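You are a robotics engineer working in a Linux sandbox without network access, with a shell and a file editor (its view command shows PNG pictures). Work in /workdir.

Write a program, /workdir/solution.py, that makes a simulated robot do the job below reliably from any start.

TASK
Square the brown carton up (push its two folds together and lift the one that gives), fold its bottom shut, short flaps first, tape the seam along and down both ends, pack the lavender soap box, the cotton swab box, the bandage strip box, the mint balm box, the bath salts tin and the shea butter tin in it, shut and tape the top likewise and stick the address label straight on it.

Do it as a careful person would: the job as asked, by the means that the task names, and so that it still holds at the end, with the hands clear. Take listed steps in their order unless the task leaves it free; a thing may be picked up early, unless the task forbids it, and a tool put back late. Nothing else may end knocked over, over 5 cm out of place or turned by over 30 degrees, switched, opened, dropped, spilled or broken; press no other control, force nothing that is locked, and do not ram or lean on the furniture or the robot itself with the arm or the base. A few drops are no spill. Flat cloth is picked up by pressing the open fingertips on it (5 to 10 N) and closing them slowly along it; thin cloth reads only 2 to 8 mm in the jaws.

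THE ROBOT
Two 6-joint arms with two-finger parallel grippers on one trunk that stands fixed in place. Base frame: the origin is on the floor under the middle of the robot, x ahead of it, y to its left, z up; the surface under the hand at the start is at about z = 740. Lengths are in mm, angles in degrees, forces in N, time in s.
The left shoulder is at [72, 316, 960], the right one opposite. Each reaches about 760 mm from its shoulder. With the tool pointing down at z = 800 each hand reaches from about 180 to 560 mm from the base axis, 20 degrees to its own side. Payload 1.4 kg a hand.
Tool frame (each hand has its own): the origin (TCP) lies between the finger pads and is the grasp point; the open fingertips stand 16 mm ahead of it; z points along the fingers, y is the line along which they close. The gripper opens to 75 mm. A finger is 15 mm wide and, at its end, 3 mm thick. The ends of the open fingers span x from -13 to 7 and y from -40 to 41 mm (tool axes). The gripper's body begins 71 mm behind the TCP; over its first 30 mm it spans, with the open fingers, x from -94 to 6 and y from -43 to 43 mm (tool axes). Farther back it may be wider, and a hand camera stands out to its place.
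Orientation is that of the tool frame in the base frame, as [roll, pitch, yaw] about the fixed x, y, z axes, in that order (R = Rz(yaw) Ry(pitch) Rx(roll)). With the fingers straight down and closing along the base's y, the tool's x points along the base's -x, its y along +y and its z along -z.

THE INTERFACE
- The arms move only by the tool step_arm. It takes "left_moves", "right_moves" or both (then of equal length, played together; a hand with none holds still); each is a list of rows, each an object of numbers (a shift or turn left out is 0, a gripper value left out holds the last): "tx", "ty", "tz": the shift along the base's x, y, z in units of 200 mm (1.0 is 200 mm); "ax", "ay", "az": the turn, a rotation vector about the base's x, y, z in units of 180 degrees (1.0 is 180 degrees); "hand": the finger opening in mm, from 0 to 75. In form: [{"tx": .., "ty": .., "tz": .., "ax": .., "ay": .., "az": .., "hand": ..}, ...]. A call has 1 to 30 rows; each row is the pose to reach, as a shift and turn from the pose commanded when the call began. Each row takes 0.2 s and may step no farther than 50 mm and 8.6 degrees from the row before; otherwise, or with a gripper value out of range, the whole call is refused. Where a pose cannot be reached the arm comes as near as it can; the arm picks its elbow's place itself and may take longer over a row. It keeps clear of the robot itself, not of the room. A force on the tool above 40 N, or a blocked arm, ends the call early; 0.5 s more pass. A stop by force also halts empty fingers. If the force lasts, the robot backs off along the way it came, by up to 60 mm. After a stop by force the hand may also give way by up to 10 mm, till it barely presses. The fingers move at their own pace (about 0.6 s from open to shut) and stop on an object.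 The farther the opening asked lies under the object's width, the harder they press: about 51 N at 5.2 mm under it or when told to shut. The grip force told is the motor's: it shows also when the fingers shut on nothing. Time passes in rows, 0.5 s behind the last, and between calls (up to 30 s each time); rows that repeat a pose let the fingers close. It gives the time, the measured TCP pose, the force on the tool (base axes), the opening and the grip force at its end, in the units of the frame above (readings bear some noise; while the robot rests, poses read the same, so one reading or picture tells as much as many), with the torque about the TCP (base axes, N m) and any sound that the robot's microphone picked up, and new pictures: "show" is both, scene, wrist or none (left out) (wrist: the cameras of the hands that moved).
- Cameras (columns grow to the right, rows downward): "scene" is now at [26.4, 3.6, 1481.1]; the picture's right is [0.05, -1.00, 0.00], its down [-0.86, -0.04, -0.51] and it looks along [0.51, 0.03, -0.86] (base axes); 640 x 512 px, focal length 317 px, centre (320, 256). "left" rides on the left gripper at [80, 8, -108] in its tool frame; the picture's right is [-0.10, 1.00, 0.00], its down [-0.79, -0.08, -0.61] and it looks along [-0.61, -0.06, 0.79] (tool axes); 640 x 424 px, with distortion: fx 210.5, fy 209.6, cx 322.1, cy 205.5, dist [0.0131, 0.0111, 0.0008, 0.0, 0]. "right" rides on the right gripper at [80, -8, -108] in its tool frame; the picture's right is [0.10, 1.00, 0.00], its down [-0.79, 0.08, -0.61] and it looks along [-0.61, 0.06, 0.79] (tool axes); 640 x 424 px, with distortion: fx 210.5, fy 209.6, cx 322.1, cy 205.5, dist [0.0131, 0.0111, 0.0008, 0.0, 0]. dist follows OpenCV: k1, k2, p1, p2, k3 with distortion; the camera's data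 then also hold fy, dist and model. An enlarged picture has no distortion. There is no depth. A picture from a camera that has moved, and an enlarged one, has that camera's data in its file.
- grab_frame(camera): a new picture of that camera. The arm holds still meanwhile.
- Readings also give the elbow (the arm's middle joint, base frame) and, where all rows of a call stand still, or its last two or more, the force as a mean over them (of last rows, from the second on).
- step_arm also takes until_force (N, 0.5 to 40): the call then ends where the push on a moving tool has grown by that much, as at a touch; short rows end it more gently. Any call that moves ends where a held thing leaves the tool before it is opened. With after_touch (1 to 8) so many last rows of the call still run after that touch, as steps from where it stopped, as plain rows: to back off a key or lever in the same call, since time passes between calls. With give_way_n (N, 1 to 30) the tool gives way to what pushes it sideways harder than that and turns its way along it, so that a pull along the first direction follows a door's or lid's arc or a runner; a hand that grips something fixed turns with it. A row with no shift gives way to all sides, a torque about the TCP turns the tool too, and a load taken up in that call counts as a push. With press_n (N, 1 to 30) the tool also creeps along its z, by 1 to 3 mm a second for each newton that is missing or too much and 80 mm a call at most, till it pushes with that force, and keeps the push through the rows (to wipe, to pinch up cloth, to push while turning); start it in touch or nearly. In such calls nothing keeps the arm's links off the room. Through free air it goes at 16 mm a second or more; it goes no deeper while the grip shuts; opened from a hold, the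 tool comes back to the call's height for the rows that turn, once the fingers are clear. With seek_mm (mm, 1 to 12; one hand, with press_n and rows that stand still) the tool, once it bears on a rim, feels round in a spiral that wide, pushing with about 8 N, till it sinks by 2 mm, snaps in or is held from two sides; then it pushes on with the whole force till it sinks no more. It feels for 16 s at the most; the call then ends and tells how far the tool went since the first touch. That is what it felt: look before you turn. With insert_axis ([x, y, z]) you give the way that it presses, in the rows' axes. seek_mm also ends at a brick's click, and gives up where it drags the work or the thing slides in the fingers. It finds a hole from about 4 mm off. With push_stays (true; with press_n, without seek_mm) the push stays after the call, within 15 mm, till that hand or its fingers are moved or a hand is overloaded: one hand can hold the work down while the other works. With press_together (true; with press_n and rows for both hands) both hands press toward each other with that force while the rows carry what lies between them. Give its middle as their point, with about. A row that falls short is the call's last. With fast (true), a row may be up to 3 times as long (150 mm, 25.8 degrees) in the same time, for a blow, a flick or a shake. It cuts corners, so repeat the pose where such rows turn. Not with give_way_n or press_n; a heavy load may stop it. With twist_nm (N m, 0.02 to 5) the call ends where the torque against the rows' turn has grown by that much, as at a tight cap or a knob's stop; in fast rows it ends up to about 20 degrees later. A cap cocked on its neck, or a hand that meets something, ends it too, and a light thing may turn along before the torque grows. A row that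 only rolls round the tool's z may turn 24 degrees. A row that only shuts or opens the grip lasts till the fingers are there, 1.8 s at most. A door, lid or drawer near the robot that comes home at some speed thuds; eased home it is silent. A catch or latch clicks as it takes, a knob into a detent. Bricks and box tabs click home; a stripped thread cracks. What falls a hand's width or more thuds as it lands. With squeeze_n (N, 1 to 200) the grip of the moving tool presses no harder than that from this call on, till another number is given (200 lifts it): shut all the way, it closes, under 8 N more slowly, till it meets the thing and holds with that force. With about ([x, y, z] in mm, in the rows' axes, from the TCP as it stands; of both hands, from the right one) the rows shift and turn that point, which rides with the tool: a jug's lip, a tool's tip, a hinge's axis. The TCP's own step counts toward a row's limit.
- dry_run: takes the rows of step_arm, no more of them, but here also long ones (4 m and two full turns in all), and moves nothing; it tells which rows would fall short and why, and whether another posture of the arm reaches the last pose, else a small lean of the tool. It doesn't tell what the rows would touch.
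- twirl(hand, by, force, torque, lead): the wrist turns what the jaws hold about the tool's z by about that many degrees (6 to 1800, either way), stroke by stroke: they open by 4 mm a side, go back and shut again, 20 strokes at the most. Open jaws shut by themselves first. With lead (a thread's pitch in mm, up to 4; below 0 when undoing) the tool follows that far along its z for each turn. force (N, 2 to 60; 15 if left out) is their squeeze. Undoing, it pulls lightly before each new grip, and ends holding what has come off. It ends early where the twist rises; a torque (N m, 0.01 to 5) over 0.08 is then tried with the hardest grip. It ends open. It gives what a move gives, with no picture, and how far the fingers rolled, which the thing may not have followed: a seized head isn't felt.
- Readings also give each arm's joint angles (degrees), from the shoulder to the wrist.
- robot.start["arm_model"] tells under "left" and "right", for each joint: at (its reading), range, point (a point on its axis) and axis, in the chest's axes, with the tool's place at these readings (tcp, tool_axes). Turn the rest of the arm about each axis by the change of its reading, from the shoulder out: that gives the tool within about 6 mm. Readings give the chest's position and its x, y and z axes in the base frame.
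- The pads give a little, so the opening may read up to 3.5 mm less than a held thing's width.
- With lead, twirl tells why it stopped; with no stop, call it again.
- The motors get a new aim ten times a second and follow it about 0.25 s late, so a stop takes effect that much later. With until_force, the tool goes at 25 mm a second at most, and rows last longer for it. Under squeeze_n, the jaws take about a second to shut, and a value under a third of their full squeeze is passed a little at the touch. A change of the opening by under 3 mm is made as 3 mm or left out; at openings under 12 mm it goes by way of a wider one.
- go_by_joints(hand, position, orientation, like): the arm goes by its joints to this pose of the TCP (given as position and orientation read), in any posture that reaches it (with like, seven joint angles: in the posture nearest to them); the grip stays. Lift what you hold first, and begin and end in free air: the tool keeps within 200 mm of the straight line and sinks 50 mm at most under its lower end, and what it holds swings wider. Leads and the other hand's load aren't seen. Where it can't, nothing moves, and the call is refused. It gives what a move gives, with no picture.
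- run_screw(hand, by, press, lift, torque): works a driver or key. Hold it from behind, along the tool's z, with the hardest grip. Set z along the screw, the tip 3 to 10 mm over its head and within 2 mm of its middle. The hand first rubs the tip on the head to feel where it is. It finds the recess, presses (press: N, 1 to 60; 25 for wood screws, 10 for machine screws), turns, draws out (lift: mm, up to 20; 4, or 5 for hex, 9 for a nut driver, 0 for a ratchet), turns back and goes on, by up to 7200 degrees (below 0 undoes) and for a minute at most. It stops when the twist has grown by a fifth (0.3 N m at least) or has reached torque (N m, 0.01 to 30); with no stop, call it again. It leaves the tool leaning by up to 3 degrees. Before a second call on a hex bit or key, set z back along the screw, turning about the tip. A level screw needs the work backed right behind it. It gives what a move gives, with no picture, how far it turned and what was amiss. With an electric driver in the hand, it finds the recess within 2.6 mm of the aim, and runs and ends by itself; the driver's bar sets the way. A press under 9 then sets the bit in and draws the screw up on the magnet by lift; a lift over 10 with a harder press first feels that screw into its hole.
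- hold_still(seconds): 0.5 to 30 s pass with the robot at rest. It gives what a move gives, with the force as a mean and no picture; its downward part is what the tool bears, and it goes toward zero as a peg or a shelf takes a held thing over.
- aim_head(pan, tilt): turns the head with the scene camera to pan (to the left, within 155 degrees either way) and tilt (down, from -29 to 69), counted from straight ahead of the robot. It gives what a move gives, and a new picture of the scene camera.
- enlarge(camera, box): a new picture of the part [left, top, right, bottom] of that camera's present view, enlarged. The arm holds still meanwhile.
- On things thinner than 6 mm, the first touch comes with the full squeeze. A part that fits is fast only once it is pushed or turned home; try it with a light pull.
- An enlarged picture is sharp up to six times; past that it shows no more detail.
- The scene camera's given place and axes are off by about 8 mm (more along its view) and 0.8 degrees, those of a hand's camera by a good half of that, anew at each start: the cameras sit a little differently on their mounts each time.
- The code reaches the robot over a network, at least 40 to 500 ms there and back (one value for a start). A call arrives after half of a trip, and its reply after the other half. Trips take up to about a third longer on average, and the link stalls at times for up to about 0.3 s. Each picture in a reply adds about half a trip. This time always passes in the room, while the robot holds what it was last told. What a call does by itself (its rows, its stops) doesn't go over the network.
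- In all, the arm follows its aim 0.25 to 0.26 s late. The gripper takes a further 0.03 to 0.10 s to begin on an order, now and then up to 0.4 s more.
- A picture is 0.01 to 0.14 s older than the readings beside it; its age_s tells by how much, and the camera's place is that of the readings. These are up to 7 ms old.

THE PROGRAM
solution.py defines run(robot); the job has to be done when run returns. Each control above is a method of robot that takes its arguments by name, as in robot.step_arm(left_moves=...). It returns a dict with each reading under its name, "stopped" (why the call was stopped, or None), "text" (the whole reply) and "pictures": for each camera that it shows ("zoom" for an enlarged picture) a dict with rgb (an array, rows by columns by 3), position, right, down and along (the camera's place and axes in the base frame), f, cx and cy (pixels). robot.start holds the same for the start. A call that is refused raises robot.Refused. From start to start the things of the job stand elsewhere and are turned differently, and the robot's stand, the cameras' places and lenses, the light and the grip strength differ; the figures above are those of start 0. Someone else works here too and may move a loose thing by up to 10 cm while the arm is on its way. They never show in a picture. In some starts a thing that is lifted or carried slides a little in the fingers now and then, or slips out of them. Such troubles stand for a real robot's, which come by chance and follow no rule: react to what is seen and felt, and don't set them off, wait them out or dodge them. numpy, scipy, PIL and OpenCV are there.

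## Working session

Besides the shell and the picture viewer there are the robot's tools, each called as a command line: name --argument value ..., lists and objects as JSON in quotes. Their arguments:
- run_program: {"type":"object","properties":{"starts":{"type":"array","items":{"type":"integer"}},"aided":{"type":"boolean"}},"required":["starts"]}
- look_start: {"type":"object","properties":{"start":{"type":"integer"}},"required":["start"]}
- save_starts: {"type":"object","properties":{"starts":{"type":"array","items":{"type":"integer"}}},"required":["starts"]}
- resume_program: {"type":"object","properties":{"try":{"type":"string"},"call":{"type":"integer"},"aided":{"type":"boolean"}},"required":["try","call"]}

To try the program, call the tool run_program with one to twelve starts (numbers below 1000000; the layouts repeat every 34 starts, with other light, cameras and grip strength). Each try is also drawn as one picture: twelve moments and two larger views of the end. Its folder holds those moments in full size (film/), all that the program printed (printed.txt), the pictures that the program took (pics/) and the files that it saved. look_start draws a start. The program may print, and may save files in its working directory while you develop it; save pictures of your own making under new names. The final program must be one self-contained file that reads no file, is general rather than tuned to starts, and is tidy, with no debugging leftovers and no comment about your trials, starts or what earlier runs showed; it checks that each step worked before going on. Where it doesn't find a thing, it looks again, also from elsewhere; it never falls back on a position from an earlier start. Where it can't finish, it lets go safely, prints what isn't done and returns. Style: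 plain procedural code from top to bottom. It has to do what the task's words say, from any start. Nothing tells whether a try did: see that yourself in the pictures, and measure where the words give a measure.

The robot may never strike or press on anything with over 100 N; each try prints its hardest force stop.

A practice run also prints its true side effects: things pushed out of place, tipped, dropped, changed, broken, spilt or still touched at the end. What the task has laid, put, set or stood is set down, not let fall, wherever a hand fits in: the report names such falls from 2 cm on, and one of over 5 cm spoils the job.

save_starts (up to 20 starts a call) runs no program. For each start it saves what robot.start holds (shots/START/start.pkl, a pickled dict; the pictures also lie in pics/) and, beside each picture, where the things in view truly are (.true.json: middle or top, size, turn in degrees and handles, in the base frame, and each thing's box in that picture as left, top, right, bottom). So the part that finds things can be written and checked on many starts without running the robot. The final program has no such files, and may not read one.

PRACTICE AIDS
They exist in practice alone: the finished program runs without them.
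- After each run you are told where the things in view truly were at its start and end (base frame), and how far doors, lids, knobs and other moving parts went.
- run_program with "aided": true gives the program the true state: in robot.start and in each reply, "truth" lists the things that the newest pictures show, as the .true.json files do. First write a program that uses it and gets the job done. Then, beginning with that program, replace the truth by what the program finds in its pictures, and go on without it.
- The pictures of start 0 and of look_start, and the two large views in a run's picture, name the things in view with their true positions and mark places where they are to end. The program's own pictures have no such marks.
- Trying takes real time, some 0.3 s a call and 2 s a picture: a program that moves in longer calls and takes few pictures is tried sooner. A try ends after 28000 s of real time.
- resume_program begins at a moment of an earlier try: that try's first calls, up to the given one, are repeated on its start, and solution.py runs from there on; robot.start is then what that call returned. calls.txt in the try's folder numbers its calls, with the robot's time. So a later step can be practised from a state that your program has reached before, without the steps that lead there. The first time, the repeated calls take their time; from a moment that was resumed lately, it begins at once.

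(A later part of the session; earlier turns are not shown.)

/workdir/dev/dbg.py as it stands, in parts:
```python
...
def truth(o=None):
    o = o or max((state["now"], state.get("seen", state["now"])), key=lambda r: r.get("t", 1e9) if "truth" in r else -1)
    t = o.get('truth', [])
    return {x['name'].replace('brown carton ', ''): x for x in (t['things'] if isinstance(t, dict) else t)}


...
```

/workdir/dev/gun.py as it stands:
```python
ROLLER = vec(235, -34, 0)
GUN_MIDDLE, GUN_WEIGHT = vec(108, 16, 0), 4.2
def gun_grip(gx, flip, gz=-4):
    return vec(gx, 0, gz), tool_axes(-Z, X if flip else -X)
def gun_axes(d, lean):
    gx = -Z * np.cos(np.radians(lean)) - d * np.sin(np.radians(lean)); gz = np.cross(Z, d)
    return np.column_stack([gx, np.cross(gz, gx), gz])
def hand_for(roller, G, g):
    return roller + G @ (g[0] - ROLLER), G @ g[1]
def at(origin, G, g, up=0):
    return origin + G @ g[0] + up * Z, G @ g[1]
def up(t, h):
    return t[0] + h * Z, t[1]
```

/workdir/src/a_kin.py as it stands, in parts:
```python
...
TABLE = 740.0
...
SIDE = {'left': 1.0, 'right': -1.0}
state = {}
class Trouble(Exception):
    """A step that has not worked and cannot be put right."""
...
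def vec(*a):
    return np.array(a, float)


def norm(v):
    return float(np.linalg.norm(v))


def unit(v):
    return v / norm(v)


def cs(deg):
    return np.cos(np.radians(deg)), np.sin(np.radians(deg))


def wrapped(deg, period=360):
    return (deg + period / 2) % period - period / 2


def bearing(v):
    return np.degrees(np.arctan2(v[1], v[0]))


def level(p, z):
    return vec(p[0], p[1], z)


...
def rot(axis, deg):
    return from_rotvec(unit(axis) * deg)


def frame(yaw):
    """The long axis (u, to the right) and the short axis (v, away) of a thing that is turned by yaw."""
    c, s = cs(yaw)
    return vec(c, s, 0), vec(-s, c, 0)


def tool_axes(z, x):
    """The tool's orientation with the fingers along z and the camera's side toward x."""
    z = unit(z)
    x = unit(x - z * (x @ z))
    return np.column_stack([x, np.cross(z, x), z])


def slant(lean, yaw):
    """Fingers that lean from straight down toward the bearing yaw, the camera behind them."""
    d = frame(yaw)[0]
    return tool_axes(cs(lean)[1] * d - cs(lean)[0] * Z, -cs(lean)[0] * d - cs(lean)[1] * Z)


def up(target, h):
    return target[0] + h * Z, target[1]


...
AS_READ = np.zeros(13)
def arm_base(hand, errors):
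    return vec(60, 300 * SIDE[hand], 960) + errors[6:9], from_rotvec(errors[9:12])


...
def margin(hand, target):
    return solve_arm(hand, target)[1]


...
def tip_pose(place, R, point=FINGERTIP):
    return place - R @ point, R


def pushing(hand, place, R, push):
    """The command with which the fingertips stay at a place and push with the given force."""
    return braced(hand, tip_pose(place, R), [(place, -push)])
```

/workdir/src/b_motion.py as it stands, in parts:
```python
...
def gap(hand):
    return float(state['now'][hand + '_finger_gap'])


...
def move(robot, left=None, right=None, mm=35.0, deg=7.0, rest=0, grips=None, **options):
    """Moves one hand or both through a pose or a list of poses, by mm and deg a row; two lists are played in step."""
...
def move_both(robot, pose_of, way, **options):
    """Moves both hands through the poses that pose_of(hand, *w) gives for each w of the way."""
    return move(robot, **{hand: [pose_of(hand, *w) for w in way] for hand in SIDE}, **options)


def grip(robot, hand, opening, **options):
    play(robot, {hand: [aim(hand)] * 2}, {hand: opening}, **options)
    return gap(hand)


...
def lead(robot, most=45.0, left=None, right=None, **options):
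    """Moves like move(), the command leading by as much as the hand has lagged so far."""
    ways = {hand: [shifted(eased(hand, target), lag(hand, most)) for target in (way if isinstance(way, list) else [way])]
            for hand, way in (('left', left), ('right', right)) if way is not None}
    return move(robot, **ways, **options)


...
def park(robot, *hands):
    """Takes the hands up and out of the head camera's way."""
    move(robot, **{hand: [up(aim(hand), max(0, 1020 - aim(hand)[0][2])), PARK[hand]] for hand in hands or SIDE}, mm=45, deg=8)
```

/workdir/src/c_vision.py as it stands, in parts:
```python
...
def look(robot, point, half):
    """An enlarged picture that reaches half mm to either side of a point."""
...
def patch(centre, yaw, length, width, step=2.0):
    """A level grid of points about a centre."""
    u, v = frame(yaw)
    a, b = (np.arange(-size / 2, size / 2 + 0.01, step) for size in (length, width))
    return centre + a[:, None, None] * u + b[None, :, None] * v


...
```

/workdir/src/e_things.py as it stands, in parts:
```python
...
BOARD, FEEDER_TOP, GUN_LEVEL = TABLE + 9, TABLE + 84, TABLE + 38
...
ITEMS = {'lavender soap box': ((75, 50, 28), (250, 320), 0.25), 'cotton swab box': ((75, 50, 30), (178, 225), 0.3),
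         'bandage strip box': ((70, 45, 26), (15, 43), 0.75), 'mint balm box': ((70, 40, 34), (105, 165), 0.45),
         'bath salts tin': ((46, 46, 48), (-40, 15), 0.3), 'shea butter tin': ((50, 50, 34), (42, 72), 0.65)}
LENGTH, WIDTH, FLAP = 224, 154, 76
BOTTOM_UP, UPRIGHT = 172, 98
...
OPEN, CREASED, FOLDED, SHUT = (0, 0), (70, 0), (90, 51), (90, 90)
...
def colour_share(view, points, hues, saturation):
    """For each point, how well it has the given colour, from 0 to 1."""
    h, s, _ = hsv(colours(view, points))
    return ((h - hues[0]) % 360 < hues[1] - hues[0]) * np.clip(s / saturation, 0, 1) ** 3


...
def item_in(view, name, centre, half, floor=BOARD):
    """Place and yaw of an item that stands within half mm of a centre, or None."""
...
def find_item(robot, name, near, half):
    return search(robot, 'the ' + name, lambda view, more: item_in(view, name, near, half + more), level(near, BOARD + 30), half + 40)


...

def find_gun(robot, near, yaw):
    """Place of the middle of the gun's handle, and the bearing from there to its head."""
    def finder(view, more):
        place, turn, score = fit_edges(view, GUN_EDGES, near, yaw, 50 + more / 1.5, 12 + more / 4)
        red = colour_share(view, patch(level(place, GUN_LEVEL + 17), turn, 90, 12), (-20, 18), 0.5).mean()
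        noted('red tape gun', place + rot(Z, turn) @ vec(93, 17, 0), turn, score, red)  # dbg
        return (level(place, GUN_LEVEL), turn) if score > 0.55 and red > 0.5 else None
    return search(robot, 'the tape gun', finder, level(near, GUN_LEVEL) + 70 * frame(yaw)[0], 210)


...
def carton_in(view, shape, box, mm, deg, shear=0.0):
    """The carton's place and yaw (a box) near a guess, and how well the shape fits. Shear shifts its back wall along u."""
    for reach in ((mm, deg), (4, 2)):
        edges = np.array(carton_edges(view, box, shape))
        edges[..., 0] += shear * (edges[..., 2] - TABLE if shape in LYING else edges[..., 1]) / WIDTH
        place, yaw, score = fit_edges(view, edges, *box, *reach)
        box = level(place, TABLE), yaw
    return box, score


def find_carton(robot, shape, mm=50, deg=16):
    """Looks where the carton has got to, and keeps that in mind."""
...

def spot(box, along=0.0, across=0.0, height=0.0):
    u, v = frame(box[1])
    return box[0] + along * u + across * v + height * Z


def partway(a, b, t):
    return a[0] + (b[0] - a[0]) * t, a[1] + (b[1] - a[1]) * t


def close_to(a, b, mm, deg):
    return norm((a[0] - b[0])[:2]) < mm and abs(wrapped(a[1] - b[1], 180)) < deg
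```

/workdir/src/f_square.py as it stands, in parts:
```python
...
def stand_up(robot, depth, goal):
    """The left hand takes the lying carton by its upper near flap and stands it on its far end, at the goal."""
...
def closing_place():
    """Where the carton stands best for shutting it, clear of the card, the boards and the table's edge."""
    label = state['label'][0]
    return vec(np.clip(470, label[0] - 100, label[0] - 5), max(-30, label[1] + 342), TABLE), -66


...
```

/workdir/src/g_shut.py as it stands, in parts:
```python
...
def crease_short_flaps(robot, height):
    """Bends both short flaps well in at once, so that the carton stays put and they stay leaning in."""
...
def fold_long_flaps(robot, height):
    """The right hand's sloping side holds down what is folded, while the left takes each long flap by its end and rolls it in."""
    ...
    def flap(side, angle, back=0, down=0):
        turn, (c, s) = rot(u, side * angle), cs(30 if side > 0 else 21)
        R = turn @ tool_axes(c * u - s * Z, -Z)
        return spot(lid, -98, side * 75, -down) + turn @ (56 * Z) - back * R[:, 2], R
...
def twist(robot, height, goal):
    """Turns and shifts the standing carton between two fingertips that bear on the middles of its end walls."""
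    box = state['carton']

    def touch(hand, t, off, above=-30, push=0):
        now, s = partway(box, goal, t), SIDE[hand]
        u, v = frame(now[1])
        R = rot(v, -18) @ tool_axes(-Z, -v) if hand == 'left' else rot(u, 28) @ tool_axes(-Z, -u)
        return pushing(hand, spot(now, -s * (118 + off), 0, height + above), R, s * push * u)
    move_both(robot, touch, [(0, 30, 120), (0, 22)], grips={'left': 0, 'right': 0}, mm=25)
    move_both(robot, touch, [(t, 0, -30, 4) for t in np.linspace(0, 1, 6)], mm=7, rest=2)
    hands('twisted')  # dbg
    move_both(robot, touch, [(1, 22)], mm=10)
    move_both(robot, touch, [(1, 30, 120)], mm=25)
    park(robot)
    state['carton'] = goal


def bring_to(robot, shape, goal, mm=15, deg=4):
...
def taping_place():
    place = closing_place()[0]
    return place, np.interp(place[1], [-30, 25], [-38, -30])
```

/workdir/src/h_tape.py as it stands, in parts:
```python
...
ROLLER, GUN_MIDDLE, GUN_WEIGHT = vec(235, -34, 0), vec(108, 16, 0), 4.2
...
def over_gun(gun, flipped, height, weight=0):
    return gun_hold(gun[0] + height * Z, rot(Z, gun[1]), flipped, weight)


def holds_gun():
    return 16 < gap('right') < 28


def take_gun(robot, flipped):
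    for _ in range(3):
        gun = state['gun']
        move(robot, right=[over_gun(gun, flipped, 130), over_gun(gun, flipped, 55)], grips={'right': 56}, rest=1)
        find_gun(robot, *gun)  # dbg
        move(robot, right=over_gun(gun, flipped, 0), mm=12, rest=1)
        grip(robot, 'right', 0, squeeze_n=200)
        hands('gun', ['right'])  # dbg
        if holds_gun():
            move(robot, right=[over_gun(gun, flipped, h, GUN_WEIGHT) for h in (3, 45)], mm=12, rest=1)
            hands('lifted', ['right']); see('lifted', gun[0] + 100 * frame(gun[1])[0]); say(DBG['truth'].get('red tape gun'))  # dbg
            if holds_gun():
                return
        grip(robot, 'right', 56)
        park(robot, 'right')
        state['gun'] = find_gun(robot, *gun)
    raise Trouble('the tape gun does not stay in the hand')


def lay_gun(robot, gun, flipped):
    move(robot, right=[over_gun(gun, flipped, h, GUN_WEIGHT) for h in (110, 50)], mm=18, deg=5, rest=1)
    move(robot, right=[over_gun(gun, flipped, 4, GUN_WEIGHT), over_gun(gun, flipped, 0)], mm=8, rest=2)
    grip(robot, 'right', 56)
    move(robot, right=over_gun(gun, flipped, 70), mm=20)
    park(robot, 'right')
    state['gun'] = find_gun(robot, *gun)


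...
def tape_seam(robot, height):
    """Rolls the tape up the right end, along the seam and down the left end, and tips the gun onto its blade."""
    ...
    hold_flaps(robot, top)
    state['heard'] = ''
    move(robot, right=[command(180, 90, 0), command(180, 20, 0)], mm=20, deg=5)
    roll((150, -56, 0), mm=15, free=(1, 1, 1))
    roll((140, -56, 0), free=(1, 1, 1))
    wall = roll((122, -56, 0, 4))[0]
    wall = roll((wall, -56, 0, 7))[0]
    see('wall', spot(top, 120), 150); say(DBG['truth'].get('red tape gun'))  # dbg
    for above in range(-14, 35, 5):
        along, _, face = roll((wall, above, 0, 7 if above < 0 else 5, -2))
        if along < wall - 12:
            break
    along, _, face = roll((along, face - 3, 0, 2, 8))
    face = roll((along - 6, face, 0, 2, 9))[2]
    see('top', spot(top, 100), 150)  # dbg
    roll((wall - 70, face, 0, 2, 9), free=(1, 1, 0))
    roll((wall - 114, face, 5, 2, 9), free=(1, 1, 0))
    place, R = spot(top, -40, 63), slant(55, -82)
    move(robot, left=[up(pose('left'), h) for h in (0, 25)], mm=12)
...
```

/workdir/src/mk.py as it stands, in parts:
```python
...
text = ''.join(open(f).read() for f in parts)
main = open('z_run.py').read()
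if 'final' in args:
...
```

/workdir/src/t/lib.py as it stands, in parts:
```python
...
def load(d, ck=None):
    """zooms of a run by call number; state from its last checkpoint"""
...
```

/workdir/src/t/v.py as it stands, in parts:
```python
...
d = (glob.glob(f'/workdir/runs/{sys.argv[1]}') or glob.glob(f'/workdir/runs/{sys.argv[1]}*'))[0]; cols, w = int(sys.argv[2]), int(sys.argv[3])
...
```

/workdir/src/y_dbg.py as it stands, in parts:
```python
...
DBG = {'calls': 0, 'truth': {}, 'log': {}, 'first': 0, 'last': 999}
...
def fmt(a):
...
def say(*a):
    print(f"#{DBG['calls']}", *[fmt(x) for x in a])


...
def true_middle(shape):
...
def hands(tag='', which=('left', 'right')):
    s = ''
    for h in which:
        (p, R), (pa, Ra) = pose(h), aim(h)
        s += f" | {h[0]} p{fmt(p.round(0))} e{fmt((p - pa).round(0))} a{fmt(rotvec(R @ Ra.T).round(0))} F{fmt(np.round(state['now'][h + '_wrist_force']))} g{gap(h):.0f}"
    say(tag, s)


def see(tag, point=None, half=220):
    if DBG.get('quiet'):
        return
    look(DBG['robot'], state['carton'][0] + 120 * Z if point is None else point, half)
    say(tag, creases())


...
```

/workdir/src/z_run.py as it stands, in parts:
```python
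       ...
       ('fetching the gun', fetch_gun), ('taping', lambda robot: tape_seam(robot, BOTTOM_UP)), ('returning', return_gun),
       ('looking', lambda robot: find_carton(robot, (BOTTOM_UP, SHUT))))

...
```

View /workdir/pics/m.png

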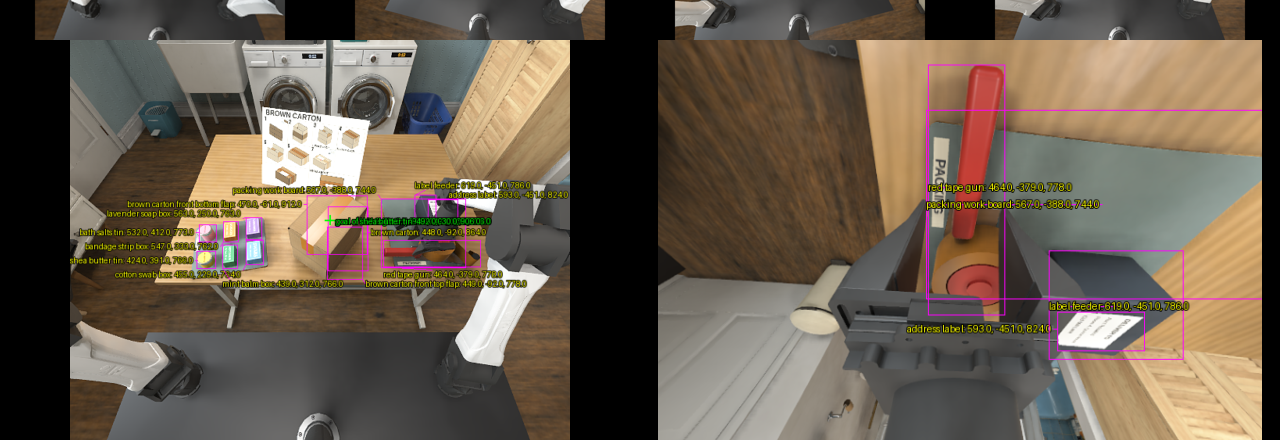

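```bash
cd /workdir/src
python3 - <<'EOF'
s=open('h_tape.py').read()
a=s.index("def take_gun"); b=s.index("def lay_gun")
s=s[:a]+'''def take_gun(robot, flipped):
    sure = False
    for _ in range(5):
        gun = state['gun']
        move(robot, right=[over_gun(gun, flipped, 130), over_gun(gun, flipped, 55)], grips={'right': 56}, rest=1)
        if sure or handle_shows(look(robot, gun[0], 120), gun):
            move(robot, right=over_gun(gun, flipped, 0), mm=12, rest=1)
            grip(robot, 'right', 0, squeeze_n=200)
            if holds_gun():
                move(robot, right=[over_gun(gun, flipped, h, GUN_WEIGHT) for h in (3, 45)], mm=12, rest=1)
                if holds_gun():
                    return
            hands('no gun', ['right'])  # dbg
            grip(robot, 'right', 56)
        park(robot, 'right')
        state['gun'] = find_gun(robot, *gun)
        sure = close_to(state['gun'], gun, 4, 3)
    raise Trouble('the tape gun does not stay in the hand')


'''+s[b:]
s=s.replace('''    for above in range(-14, 35, 5):
        along, _, face = roll((wall, above, 0, 7 if above < 0 else 5, -2))
''','''    roll((wall, -15, 0, 7, -2))
    for above in range(-6, 35, 5):
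        along, _, face = roll((wall - 3, above, 0, 2.5, -2))
''').replace("if along < wall - 12:","if along < wall - 9:")
open('h_tape.py','w').write(s)
s=open('e_things.py').read()
s=s.replace("def find_gun(",'''def handle_shows(view, gun):
    """Whether the free end of the gun's red handle is just where it should be."""
    red = [colour_share(view, patch(spot(gun, along, 0, 17), gun[1], length, 14), (-20, 15), 0.5).mean() for along, length in ((-35, 36), (-98, 16))]
    say('  handle', *red)  # dbg
    return red[0] > 0.75 and red[1] < 0.3


def find_gun(''')
s=s.replace("""        red = colour_share(view, patch(level(place, GUN_LEVEL + 17), turn, 90, 12), (-20, 18), 0.5).mean()""","""        red = colour_share(view, patch(level(place, GUN_LEVEL + 17), turn, 90, 12), (-20, 15), 0.5).mean()""")
a=s.index("def spot"); b=len(s)
geo=s[a:]; s=s[:a]
open('e_things.py','w').write(s)
s=open('a_kin.py').read()
geo=geo.replace("def spot(box, along=0.0, across=0.0, height=0.0):\n",'def spot(box, along=0.0, across=0.0, height=0.0):\n    """A point given in the axes of a box, which is a place and a yaw."""\n')
s=s.replace("def tool_axes(",geo+"def tool_axes(")
open('a_kin.py','w').write(s)
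s=open('e_things.py').read()
s=s.replace("The carton's place and yaw (a box) near","The carton's place and yaw near")
open('e_things.py','w').write(s)
s=open('g_shut.py').read()
s=s.replace("[(t, 0, -30, 4) for t","[(t, 0, -30, 4 if height == BOTTOM_UP else 7) for t")
open('g_shut.py','w').write(s)
EOF
cat > i_turn.py <<'EOF'
# ---------------------------------------------------------------- turning the carton upright

def tip_over(robot):
    """Both hands squeeze the end walls and tip the carton away from the robot onto its side."""
    label, place = state['label'][0], closing_place()[0]
    find_carton(robot, (BOTTOM_UP, SHUT))
    bring_to(robot, (BOTTOM_UP, SHUT), (place, bearing(place - 60 * X) - 90))
    place = vec(max(410, label[0] - 165), label[1] + 430, TABLE)
    box, goal = state['carton'], (place, bearing(place - 60 * X) - 90)
    ends = (spot(box, 0, -45), box[1]), (spot(goal, 0, 41), goal[1])

    def squeeze(hand, t, off, lift=0, push=0):
        middle, yaw = partway(*ends, t)
        (u, v), inward = frame(yaw), SIDE[hand] * frame(yaw)[0]
        R = tool_axes(cs(77)[0] * rot(u, -20 - 90 * t) @ v + cs(77)[1] * inward, inward)
        place = middle + (np.dot(cs(90 * t), (128, 124)) + lift) * Z - (110 + off) * inward
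        return pushing(hand, place - 6 * R[:, 0], R, push * inward)
    move_both(robot, squeeze, [(0, 50, 130), (0, 30)], grips={'left': 44, 'right': 44}, rest=1)
    move_both(robot, squeeze, [(0, 6), (0, 3, 0, 8)], mm=6, rest=2)
    hands('squeezed'); see('squeezed')  # dbg
    move_both(robot, squeeze, [(t, 3, 16, 8) for t in np.linspace(0, 1, 13)], mm=12, deg=4)
    move_both(robot, squeeze, [(1, 3, -3, 8)], mm=5, rest=2)
    state['carton'] = goal
    hands('down'); see('down')  # dbg
    move_both(robot, squeeze, [(1, 6, -3), (1, 30)], mm=8)
    move_both(robot, squeeze, [(1, 60, 110)])
    park(robot)
    find_carton(robot, 'one end shut')
    say('goal', *goal)  # dbg


def packing_place():
    """Near the things to pack, and broadside to the left shoulder."""
    label = state['label'][0]
    place = vec(max(350, label[0] - 130), label[1] + 465, TABLE)
    return place, bearing(place - arm_base('left', AS_READ)[0]) - 90


def carry(robot, goal):
    """Slides the open carton along the table, a hand on each short flap."""
    def hold(hand, t, above):
        now = partway(box, goal, t)
        return spot(now, -110 * SIDE[hand], 0, UPRIGHT + FLAP - 4 + above), slant(22, now[1] + 90)
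    for _ in range(3):
        box = find_carton(robot, (UPRIGHT, OPEN))
        say('goal', *goal)  # dbg
        if close_to(box, goal, 15, 5):
            return
        move_both(robot, hold, [(0, 80), (0, 40)], grips={'left': 50, 'right': 50})
        move_both(robot, hold, [(0, -18)], mm=12, rest=1)
        move_both(robot, hold, [(0, -18)], grips={'left': 0, 'right': 0}, squeeze_n=20, rest=7)
        move_both(robot, hold, [(t, -15) for t in np.linspace(0, 1, 6)], mm=10, deg=3, rest=2)
        hands('carried')  # dbg
        move_both(robot, hold, [(1, -18)], grips={'left': 40, 'right': 40}, rest=4)
        move_both(robot, hold, [(1, 70)], mm=20)
        park(robot)
        state['carton'] = goal
    if not close_to(find_carton(robot, (UPRIGHT, OPEN)), goal, 30, 10):
        raise Trouble('the open carton does not slide')


def stand_upright(robot):
    place, yaw = packing_place()
    stand_up(robot, 174, (place, max(yaw, -120)))
    carry(robot, packing_place())


EOF
cat > j_pack.py <<'EOF'
# ---------------------------------------------------------------- packing

FLOOR, RIM = TABLE + 8, TABLE + UPRIGHT + FLAP
# Each slot: toward which end it lies (0: in the middle), and whether in the far row. They are filled in this order.
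SLOTS = {'box': [(1, True), (-1, True), (1, False), (-1, False)], 'tin': [(0, True), (0, False)]}


def hand_points(target, opening):
    """Points on the outline of the fingers, the gripper's body and its camera."""
    fingers = [(x, s * (opening / 2 + thick), z) for z, back, thick in ((16, -5, 3), (1, -18, 6), (-14, -32, 8), (-40, -62, 17), (-55, -94, 25))
               for x in np.linspace(back, 6, 4) for s in (-1, 1)]
    body = [(x, y, z) for x in (-94, -44, 6) for y in (-43, 0, 43) for z in (-71, -101)]
    camera = [(x, y, z) for x in (68, 92) for y in (-19, 19) for z in (-97, -119)]
    motor = [(x, y, z) for x, y in ((-73, 0), (-13, 0), (-43, 30), (-43, -30)) for z in (-130, -166, -196)]
    return target[0] + np.array(fingers + body + camera + motor) @ target[1].T


def clearance(points, name):
    """How far some points stay from the board, the open carton and all items still to pack but the named one."""
    solids = [(state['carton'], (LENGTH, WIDTH, RIM))]
    solids += [(box, ITEMS[other][0] + BOARD * Z) for other, box in state['items'].items() if other != name]
    least = points[:, 2].min() - BOARD
    for (place, yaw), size in solids:
        beyond = np.abs((points - level(place, 0)) @ rot(Z, yaw)) - size * vec(0.5, 0.5, 1)
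        least = min(least, beyond.max(1).min())
    return least


def hold_height(name):
    return max(ITEMS[name][0][2] - 12, 25)


def opening_for(name):
    return min(ITEMS[name][0][1] + 22, 75)


def plan_grasp(name, box):
    """The left hand's best pose on an item, and its lean: across a box, or from any side on a tin. None if all are out of reach."""
    tin, best = name.endswith('tin'), (-np.inf, None)
    for yaw in np.arange(0, 360, 20) if tin else (box[1], box[1] + 180):
        for lean in (0, -7, 7, 14) if tin else (35, 28, 42, 50):
            for tilt in (0, -6, 6, -12, 12):
                place = spot((level(box[0], BOARD), yaw), 0 if tin else -10, 0, hold_height(name) + abs(tilt) / 3)
                target = place, rot(frame(yaw)[0], tilt) @ slant(lean, yaw)
                room = min(margin('left', up(target, h)) for h in (0, 60))
                if room > 2:
                    free = min(clearance(hand_points(up(target, h), opening_for(name)), name) for h in (0, 20, 40, 60))
                    merit = min(room, 12) / 2 + min(free, 8) - abs(tilt) - abs(lean - (0 if tin else 35)) / 2
                    if free > 2.5 and merit > best[0]:
                        best = merit, (target, lean)
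    return best[1]


def draw_near(robot, name, places):
    """A fingertip on its top draws an item that is out of reach toward a free place on the board. False if there is no such way."""
    box, top = state['items'][name], BOARD + ITEMS[name][0][2]
    base = arm_base('left', AS_READ)[0]
    for goal in sorted(places, key=lambda place: norm(place - base)):
        way = np.linspace(level(box[0], top), level(goal, top), 6)
        swept = np.vstack([patch(level(p, BOARD + 20), box[1], *ITEMS[name][0][:2], 5).reshape(-1, 3) for p in way])
        if norm(way[-1] - way[0]) < 30 or clearance(swept, name) < 4 or plan_grasp(name, (goal, box[1])) is None:
            continue
        for lean in range(20, 65, 5):
            for roll in (0, 90, -90):
                R = slant(lean, bearing(box[0] - base)) @ rot(Z, roll)
                poses = [tip_pose(p, R) for p in (way[0] + 50 * Z, *way)]
                if all(margin('left', p) > 4 and clearance(hand_points(p, 0), name) > 5 for p in poses):
                    pull = unit(way[-1] - way[0])
                    way -= 8 * pull
                    move(robot, left=[up(poses[0], 130), poses[0]], grips={'left': 0})
                    move(robot, left=[tip_pose(way[0], R), pushing('left', way[0], R, -4 * Z)], mm=7, rest=1)
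                    move(robot, left=[pushing('left', p, R, 2 * pull - 4 * Z) for p in way], mm=8, rest=1)
                    hands('drawn', ['left'])  # dbg
                    move(robot, left=[tip_pose(way[-1] + h * Z, R) for h in (0, 50)], mm=12)
                    park(robot, 'left')
                    state['items'][name] = find_item(robot, name, goal, 70)
                    return True
    return False


def way_in(name, slot, lean):
    """The left hand's poses from above the open carton down to a slot, its heel and its camera passing the rim one by one."""
    (end, far), (length, width, _) = slot, ITEMS[name][0]
    box, low = state['carton'], FLOOR + hold_height(name) + 6
    yaw = box[1] + (180 if end < 0 else 0)

    def at(along, across, z, tilt):
        R = rot(frame(box[1])[0], tilt) @ slant(np.clip(lean, 35, 40) if end else np.clip(lean, -3, 3), yaw)
        return level(spot(box, (end or 1) * along, across), z), R
    across, tilt = (70 - width / 2, 20) if far else (-18, 2)
    if end:
        way = [(38, 0, RIM + 60, 0), (38, 0, RIM + 18, 0), (57, 0, RIM - 14, 0), (57, 0, RIM - 40, 0), (46, 0.15 * across, RIM - 75, 0.2 * tilt),
               (46, 0.85 * across, low + 38, 0.8 * tilt), (50, across, low + 14, tilt), (95 - length / 2, across, low + tilt / 5, tilt)]
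    else:
        way = [(-6, 0, RIM + 65, 0), (-6, 0, RIM - 60, 0), (2, 0.25 * across, RIM - 84, 0.3 * tilt),
               (2, 0.9 * across, low + 42, 0.9 * tilt), (0, across, low + 20, tilt), (0, across, low + tilt / 5, tilt)]
    return [at(*w) for w in way]


def pack_item(robot, name, grasp, slot, sure):
    """Takes an item and sets it down in a slot. False if it is no longer where it was, or does not stay in the fingers."""
    def holds():
        return abs(gap('left') - ITEMS[name][0][1]) < 9
    (target, lean), box = grasp, state['items'][name]
    move(robot, left=[(level(target[0], RIM + 70), target[1]), up(target, 60)], grips={'left': opening_for(name)}, rest=1)
    seen = item_in(look(robot, level(box[0], BOARD + 20), 110), name, box[0], 30)
    if not sure and (seen is None or norm(seen[0] - box[0]) > 5):
        return False
    lead(robot, left=target, mm=12, rest=1)
    grip(robot, 'left', 0, squeeze_n=12)
    hands('gripped', ['left'])  # dbg
    way = way_in(name, slot, lean)
    for poses, mm in ((up(target, 60), 12), ([(level(target[0], way[0][0][2]), target[1]), way[0]], 25)):
        if holds():
            move(robot, left=poses, mm=mm, deg=6, rest=1)
    if not holds():
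        return False
    lead(robot, 8, left=way[1:], mm=10, deg=4, rest=1)
    hands('in', ['left']); see('in', half=180)  # dbg
    grip(robot, 'left', gap('left') + 10)
    move(robot, left=[up(way[-1], 22)] + way[-3::-1], mm=14, deg=5)
    return True


def pack(robot):
    near = state['label'][0] + vec(10, 805, 0)
    items = state['items'] = {name: find_item(robot, name, near, 220) for name in ITEMS}
    places, slots, sure = [box[0] for box in items.values()], {kind: list(slots) for kind, slots in SLOTS.items()}, None
    for _ in range(24):
        if not items:
            return
        grasps = ((name, plan_grasp(name, box)) for name, box in items.items())
        name, grasp = next(((name, grasp) for name, grasp in grasps if grasp), (None, None))
        if name is None:
            if not any(draw_near(robot, name, places) for name in items):
                raise Trouble(', '.join(items) + ' cannot be reached')
            continue
        say('packing', name, grasp[1], bearing(-grasp[0][1][:, 0]))  # dbg
        packed = pack_item(robot, name, grasp, slots[name[-3:]][0], sure == name)
        if not packed:
            grip(robot, 'left', opening_for(name))
        park(robot, 'left')
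        find_carton(robot, (UPRIGHT, OPEN), 30, 10)
        if packed:
            del items[name], slots[name[-3:]][0]
            inside()  # dbg
        else:
            before, items[name] = items[name], find_item(robot, name, items[name][0], 130)
            sure = name if close_to(before, items[name], 4, 5) else None
    raise Trouble(', '.join(items) + ' do not stay in the hand')


EOF
cat >> y_dbg.py <<'EOF'
def inside():
    t = true_middle((98, OPEN))
    if t:
        say('  in:', *[f"{n[:4]}{fmt(((x['centre'] - level(t[0], FLOOR)) @ rot(Z, t[1])).round(0))}{wrapped(x['yaw'] - t[1], 180):.0f}/{x['tilt']}"
                       for n, x in DBG['truth'].items() if n in ITEMS and norm((x['centre'] - t[0])[:2]) < 130])


EOF
python3 - <<'EOF'
s=open('z_run.py').read()
s=s.replace("""       ('looking', lambda robot: find_carton(robot, (BOTTOM_UP, SHUT))))""","""       ('tipping', tip_over), ('standing upright', stand_upright), ('packing', pack),
       ('carrying', lambda robot: carry(robot, closing_place())),
       ('creasing', lambda robot: crease_short_flaps(robot, UPRIGHT)),
       ('folding', lambda robot: fold_long_flaps(robot, UPRIGHT)),
       ('turning', lambda robot: bring_to(robot, (UPRIGHT, FOLDED), taping_place())),
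       ('fetching the gun', fetch_gun), ('taping', lambda robot: tape_seam(robot, UPRIGHT)), ('returning', return_gun),
       ('looking', lambda robot: find_carton(robot, (UPRIGHT, SHUT))))""")
open('z_run.py','w').write(s)
EOF
./mk.py from=066:9 last=11; grep -n "clear\|capsule\|def " ../dev/kin.py | tail -8; head -14 ../dev/lay2.py; python3 -c "
import json;d=json.load(open('/workdir/shots/25/pics/000_scene.true.json'));d=d['things'] if isinstance(d,dict) else d
print([(x['name'],x['centre'],x['size']) for x in d if 'board' in x['name'] or 'feeder' in x['name'] or 'card' in x['name']])"
```

```text
resume 066_start28 call 221
32:def from_rpy(a):
36:def to_rpy(R):
40:def tool_axes(z, x):
53:def chain(hand, q):
68:def solve_arm(hand, p, R):
91:def margin(hand, target):
95:def eased(hand, target, spare=1.5):
110:def jacobian(hand, q):
import json,numpy as np,glob
L={}
for s in range(0,34):
    T={}
    for f in glob.glob(f'/workdir/shots/{s}/pics/*.true.json'):
        d=json.load(open(f)); d=d['things'] if isinstance(d,dict) else d
        for x in d: T[x['name']]=x
    L[s]=T
if __name__=='__main__':
  for s,T in L.items():
    c=T.get('brown carton'); l=T.get('address label'); b=T.get('toiletries work board')
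    it={k.split()[0][:4]:v for k,v in T.items() if k.endswith(('box','tin'))}
    print(s,'c',c and [int(a) for a in c['centre'][:2]],c and int(c['yaw']),'lab',l and [int(a) for a in l['centre'][:2]],'board',b and [int(a) for a in b['centre'][:2]],b and int(b['yaw']),' '.join(f"{k}{int(v['centre'][0])},{int(v['centre'][1])},{int(v['yaw'])}" for k,v in it.items() if k in('lave','mint','shea')))
  print(L[25]['lavender soap box'], L[25]['bath salts tin'])
[('toiletries work board', [423.0, 275.0, 744.0], [220.0, 260.0, 9.0])]
```

resume_program --try "066_start28" --call 221 --aided true

```text
start 28: the program ran to its end; ended at 568 s after 59 calls; force stops 0; side effects: none; picture: runs/067_start28/film.png
truly, at the start (base frame, mm): brown carton middle [501.0, 24.0, 742.0], turned -97.0 degrees; lavender soap box middle [563.0, 250.0, 763.0], turned -169.0 degrees; brown carton inside top [459.0, 30.0, 818.0], turned -97.0 degrees; cotton swab box middle [455.0, 229.0, 764.0], turned -169.0 degrees; bandage strip box middle [547.0, 333.0, 762.0], turned -169.0 degrees; mint balm box middle [439.0, 312.0, 766.0], turned -169.0 degrees; bath salts tin middle [532.0, 412.0, 773.0], turned -169.0 degrees; shea butter tin middle [424.0, 391.0, 766.0], turned -169.0 degrees; address label middle [593.0, -451.0, 824.0], turned -89.0 degrees; brown carton back bottom flap middle [397.0, -114.0, 751.0], turned to 0.0 degrees (shut 90.0, open 0.0); brown carton front bottom flap middle [416.0, 35.0, 742.0], turned to 0.0 degrees (shut 90.0, open 0.0); brown carton right bottom flap middle [396.0, -149.0, 744.0], turned to -0.0 degrees (shut 90.0, open 0.0); brown carton left bottom flap middle [424.0, 70.0, 748.0], turned to 0.0 degrees (shut 90.0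, open 0.0); brown carton back wall middle [482.0, -124.0, 751.0], turned to 178.0 degrees (shut 90.0, open 0.0); brown carton left wall middle [506.0, 59.0, 748.0], turned to 2.0 degrees (shut 90.0, open 0.0); brown carton back top flap middle [568.0, -135.0, 751.0], turned to 0.0 degrees (shut 90.0, open 0.0)
truly, at the end (base frame, mm): brown carton middle [525.0, -28.0, 790.0], turned -126.0 degrees; lavender soap box middle [563.0, 250.0, 763.0], turned -169.0 degrees; cotton swab box middle [455.0, 233.0, 764.0], turned -165.0 degrees; bandage strip box middle [547.0, 333.0, 762.0], turned -169.0 degrees; mint balm box middle [439.0, 312.0, 766.0], turned -169.0 degrees; bath salts tin middle [532.0, 412.0, 773.0], turned -169.0 degrees; shea butter tin middle [424.0, 391.0, 766.0], turned -169.0 degrees; address label middle [593.0, -451.0, 824.0], turned -89.0 degrees; toiletries work board middle [492.0, 328.0, 744.0], turned -169.0 degrees
truly, parts that move: brown carton back bottom flap turns from 90 (shut) to 0 (open) degrees: 0 at the start, 0 to 90.3 on the way, 90.2 at the end; brown carton front bottom flap turns from 90 (shut) to 0 (open) degrees: 0 at the start, 0 to 90.3 on the way, 90.2 at the end; brown carton right bottom flap turns from 90 (shut) to 0 (open) degrees: -0 at the start, -0 to 90 on the way, 89.9 at the end; brown carton left bottom flap turns from 90 (shut) to 0 (open) degrees: 0 at the start, 0 to 90 on the way, 89.9 at the end; brown carton back wall turns from 90 (shut) to 0 (open) degrees: 178 at the start, 92.4 to 178 on the way, 92.5 at the end; brown carton left wall turns from 90 (shut) to 0 (open) degrees: 2 at the start, 2 to 87.6 on the way, 87.5 at the end; brown carton back top flap turns from 90 (shut) to 0 (open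) degrees: 0 at the start, 0 to 0.1 on the way, 0.1 at the end; brown carton right wall turns from 90 (shut) to 0 (open) degrees: 87.6 at the start, 87.5 to 87.6 on the way, 87.5 at the end
== stage 9 returning call 221 t=430
#228   saw red tape gun [468.3 -386.4] -88.8 score 0.71 1.00 err [4.3 0.6] 1.2
#230   handle 1.00 0.00
#240   saw red tape gun [567.5 -324.5] -2.1 score 0.74 1.00
== stage 10 tipping call 241 t=472
#242   saw (172, (90, 90)) [504.7 -32.8] -34.4 score 0.59 err [9.7 0.8] 0.6
#244 twisted  | l p[504 90 899] e[-1 11 -2] a[3 -0 -0] F[-7 7 -2] g0 | r p[484 -147 897] e[1 -14 -4] a[-3 1 -1] F[3 -4 -1] g0
#248   saw (172, (90, 90)) [497 -28.3] -91.2 score 0.63 err [6 -3] -0.2
#248 goal [497.9 -30 740] -93.92
#250 squeezed  | l p[454 100 868] e[-0 4 1] a[0 -0 0] F[1 9 1] g44 | r p[452 -157 871] e[3 -6 4] a[0 -0 0] F[-2 -7 2] g44
#251 squeezed c[416 -28 864] y-91.0 t90 lw=88 rbf=90 lbf=90 ltf=1 rtf=0 fbf=90
#253 down  | l p[477 104 861] e[1 3 2] a[0 -0 0] F[-4 6 1] g44 | r p[468 -151 863] e[4 -7 5] a[1 -0 -1] F[-3 -7 0] g44
#254 down c[462 -23 897] y-93.0 t179 lw=88 rbf=90 lbf=90 rtf=0 ltf=1 fbf=90 bbf=90
#256   !! right hand out of reach, approached as far as the arm can 
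#257   !! left hand out of reach, approached as far as the arm can 
#258   saw one end shut [428.5 -19.2] -92.6 score 0.63 err [3.4 1.9] 0.4
#258 goal [432.9 -19.5 740] -92.99
== stage 11 standing upright call 259 t=514
#262 at flap  | l p[363 -0 901] e[-1 1 3] a[-1 0 -0] F[-1 1 2] g50
#263 gripped  | l p[365 -2 907] e[0 -1 9] a[-1 -2 -1] F[-0 1 2] g3
#264 gripped c[462 -23 896] y-92.0 t179 ftf=-10 ltf=1 rtf=0 fbf=90 lw=88 btf=0 rbf=90
#266 down  | l p[534 -14 893] e[-2 2 6] a[-0 1 1] F[-7 3 5] g3
#267 down c[533 -32 790] y-119.0 t90 ftf=14 ltf=1 rtf=0 btf=0 lw=88 fbf=90 lbf=90
#271   saw (98, (0, 0)) [456.6 12.2] -117.6 score 0.60 err [4.2 -1.2] 1.4
#271 goal [467.9 15.5 740] -124.89
#275 carried  | l p[532 108 896] e[1 2 1] a[0 -1 1] F[-3 2 -1] g3 | r p[404 -76 897] e[-1 -2 2] a[-0 0 1] F[-3 -3 -1] g3
#279   saw (98, (0, 0)) [467.1 16.6] -124.8 score 0.61 err [2.8 0.5] 1.2
#279 goal [467.9 15.5 740] -124.89
== stage 12 packing call 280 t=568
```

```bash
cd /workdir; grep -ln "caps\|def seg\|def clear" dev/*.py; sed -n 1,22p dev/ts.py | cut -c1-220; python3 - <<'EOF'
import pickle
log=pickle.load(open('/workdir/runs/066_start28/truth.pkl','rb'))
seen={}
for T in log.values():
    for k,v in T.items(): seen[k]=v
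for k,v in seen.items():
    if 'flap' not in k and 'wall' not in k and 'box' not in k: print(k,v['centre'],v.get('size'),v['yaw'])
EOF
```

```text
dev/cal2.py
dev/col.py
import sys; sys.path.insert(0,'/workdir/dev')
from kin import *
def frame(yaw): 
    u=rot(Z,yaw)@X; return u,np.cross(Z,u)
print('short flap, one hand')
for hand,fl in (('right',-1),('right',1)):
  for yaw in (-90,-60):
   for cam in (1,-1):
    for dn in (15,30,45):
      out=[]
      for cx,cy in ((400,-60),(430,30),(500,0),(500,80)):
        u,v=frame(yaw)
        zt=np.cos(np.radians(dn))*v-np.sin(np.radians(dn))*Z
        R=tool_axes(zt,cam*Z)
        g=-103*v+10*Z+fl*108*u
        ms=[]
        for a,up in ((0,0),(45,75),(90,48)):
            Q=rot(u,-a); c=vec(cx,cy,815+up)
            ms.append(margin(hand,(c+Q@g,Q@R)))
        out.append([int(m) for m in ms])
      if max(min(o) for o in out)>-5: print(hand,fl,yaw,cam,dn,out)
print('squeeze')
brown carton [448.0, -92.0, 864.0] [220.0, 96.0, 4.0] -35.0Traceback (most recent call last):
  File "<stdin>", line 7, in <module>
KeyError: 'centre'
```

```bash
cd /workdir; cat dev/col.py | cut -c1-220 | head -26; python3 - <<'EOF'
import pickle
log=pickle.load(open('/workdir/runs/066_start28/truth.pkl','rb'))
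seen={}
for T in log.values():
    for k,v in T.items(): seen[k]=v
for k,v in seen.items():
    if 'flap' not in k and 'wall' not in k and 'box' not in k and 'centre' in v: print(k,v['centre'],v.get('size'),v['yaw'])
EOF
```

```text
exec(open('/workdir/dev/kin.py').read())
def tip_pose(tip, R, off=(0, 0, 16)):
    return tip - R @ vec(*off), R
exec(open('/workdir/dev/box.py').read())
exec(open('/workdir/dev/gun.py').read())
def seg(a,b,r,name,n=7):
    return [(a+(b-a)*t,r,name) for t in np.linspace(0,1,n)]
def arm(hand,target):
    q,m=solve_arm(hand,*target); sh,el,w1,w2,p,R=chain(hand,q)
    T=lambda *a: p+R@vec(*a)
    S=seg(sh,el,45,'upper')+seg(el,w1,44,'fore',8)+seg(w1,w2,38,'wrist',3)+seg(w2,T(-43,0,-100),32,'hand',3)
    S+=[(T(x,y,-82),24,'body') for x in (-75,-45,-15) for y in (-22,22)]+[(T(80,0,-108),17,'cam'),(T(35,0,-112),7,'cam'),(T(0,0,8),9,'tip'),(T(-12,0,-18),17,'finger'),(T(-25,0,-45),26,'finger')]
    return S,m
def gun(roller,G):
    T=lambda *a: roller+G@(vec(*a)-ROLLER)
    return [(T(129+30*np.cos(a),27+30*np.sin(a),0),27,'roll') for a in np.arange(8)*np.pi/4]+seg(T(-50,0,0),T(60,0,0),20,'handle',5)+[(T(235,-34,z),14,'roller') for z in (-15,15)]+[(T(195,0,0),30,'neck')]
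def clear(A,B):
    a=np.array([s[0] for s in A]); b=np.array([s[0] for s in B])
    D=np.linalg.norm(a[:,None]-b[None],axis=2)-np.array([s[1] for s in A])[:,None]-np.array([s[1] for s in B])[None]
    i,j=np.unravel_index(D.argmin(),D.shape)
    return D[i,j],A[i][2],B[j][2]
g=gun_grip(60,True)
def right(c,u,along,h,lean):
    G=gun_axes(-u,lean); r=c+along*u+h*Z
    S,m=arm('right',hand_for(r,G,g))
    return S+gun(r,G),m
brown carton [448.0, -92.0, 864.0] [220.0, 96.0, 4.0] -35.0
bath salts tin [532.0, 412.0, 773.0] [46.0, 46.0, 48.0] -169.0
shea butter tin [424.0, 391.0, 766.0] [50.0, 50.0, 34.0] -169.0
address label [593.0, -451.0, 824.0] [76.0, 114.0, 0.0] -89.0
red tape gun [464.0, -379.0, 778.0] [307.0, 125.0, 58.0] -90.0
packing work board [567.0, -388.0, 744.0] [250.0, 320.0, 9.0] -89.0
label feeder [619.0, -451.0, 786.0] [120.0, 118.0, 75.0] -89.0
toiletries work board [492.0, 328.0, 744.0] [220.0, 260.0, 9.0] -169.0
```

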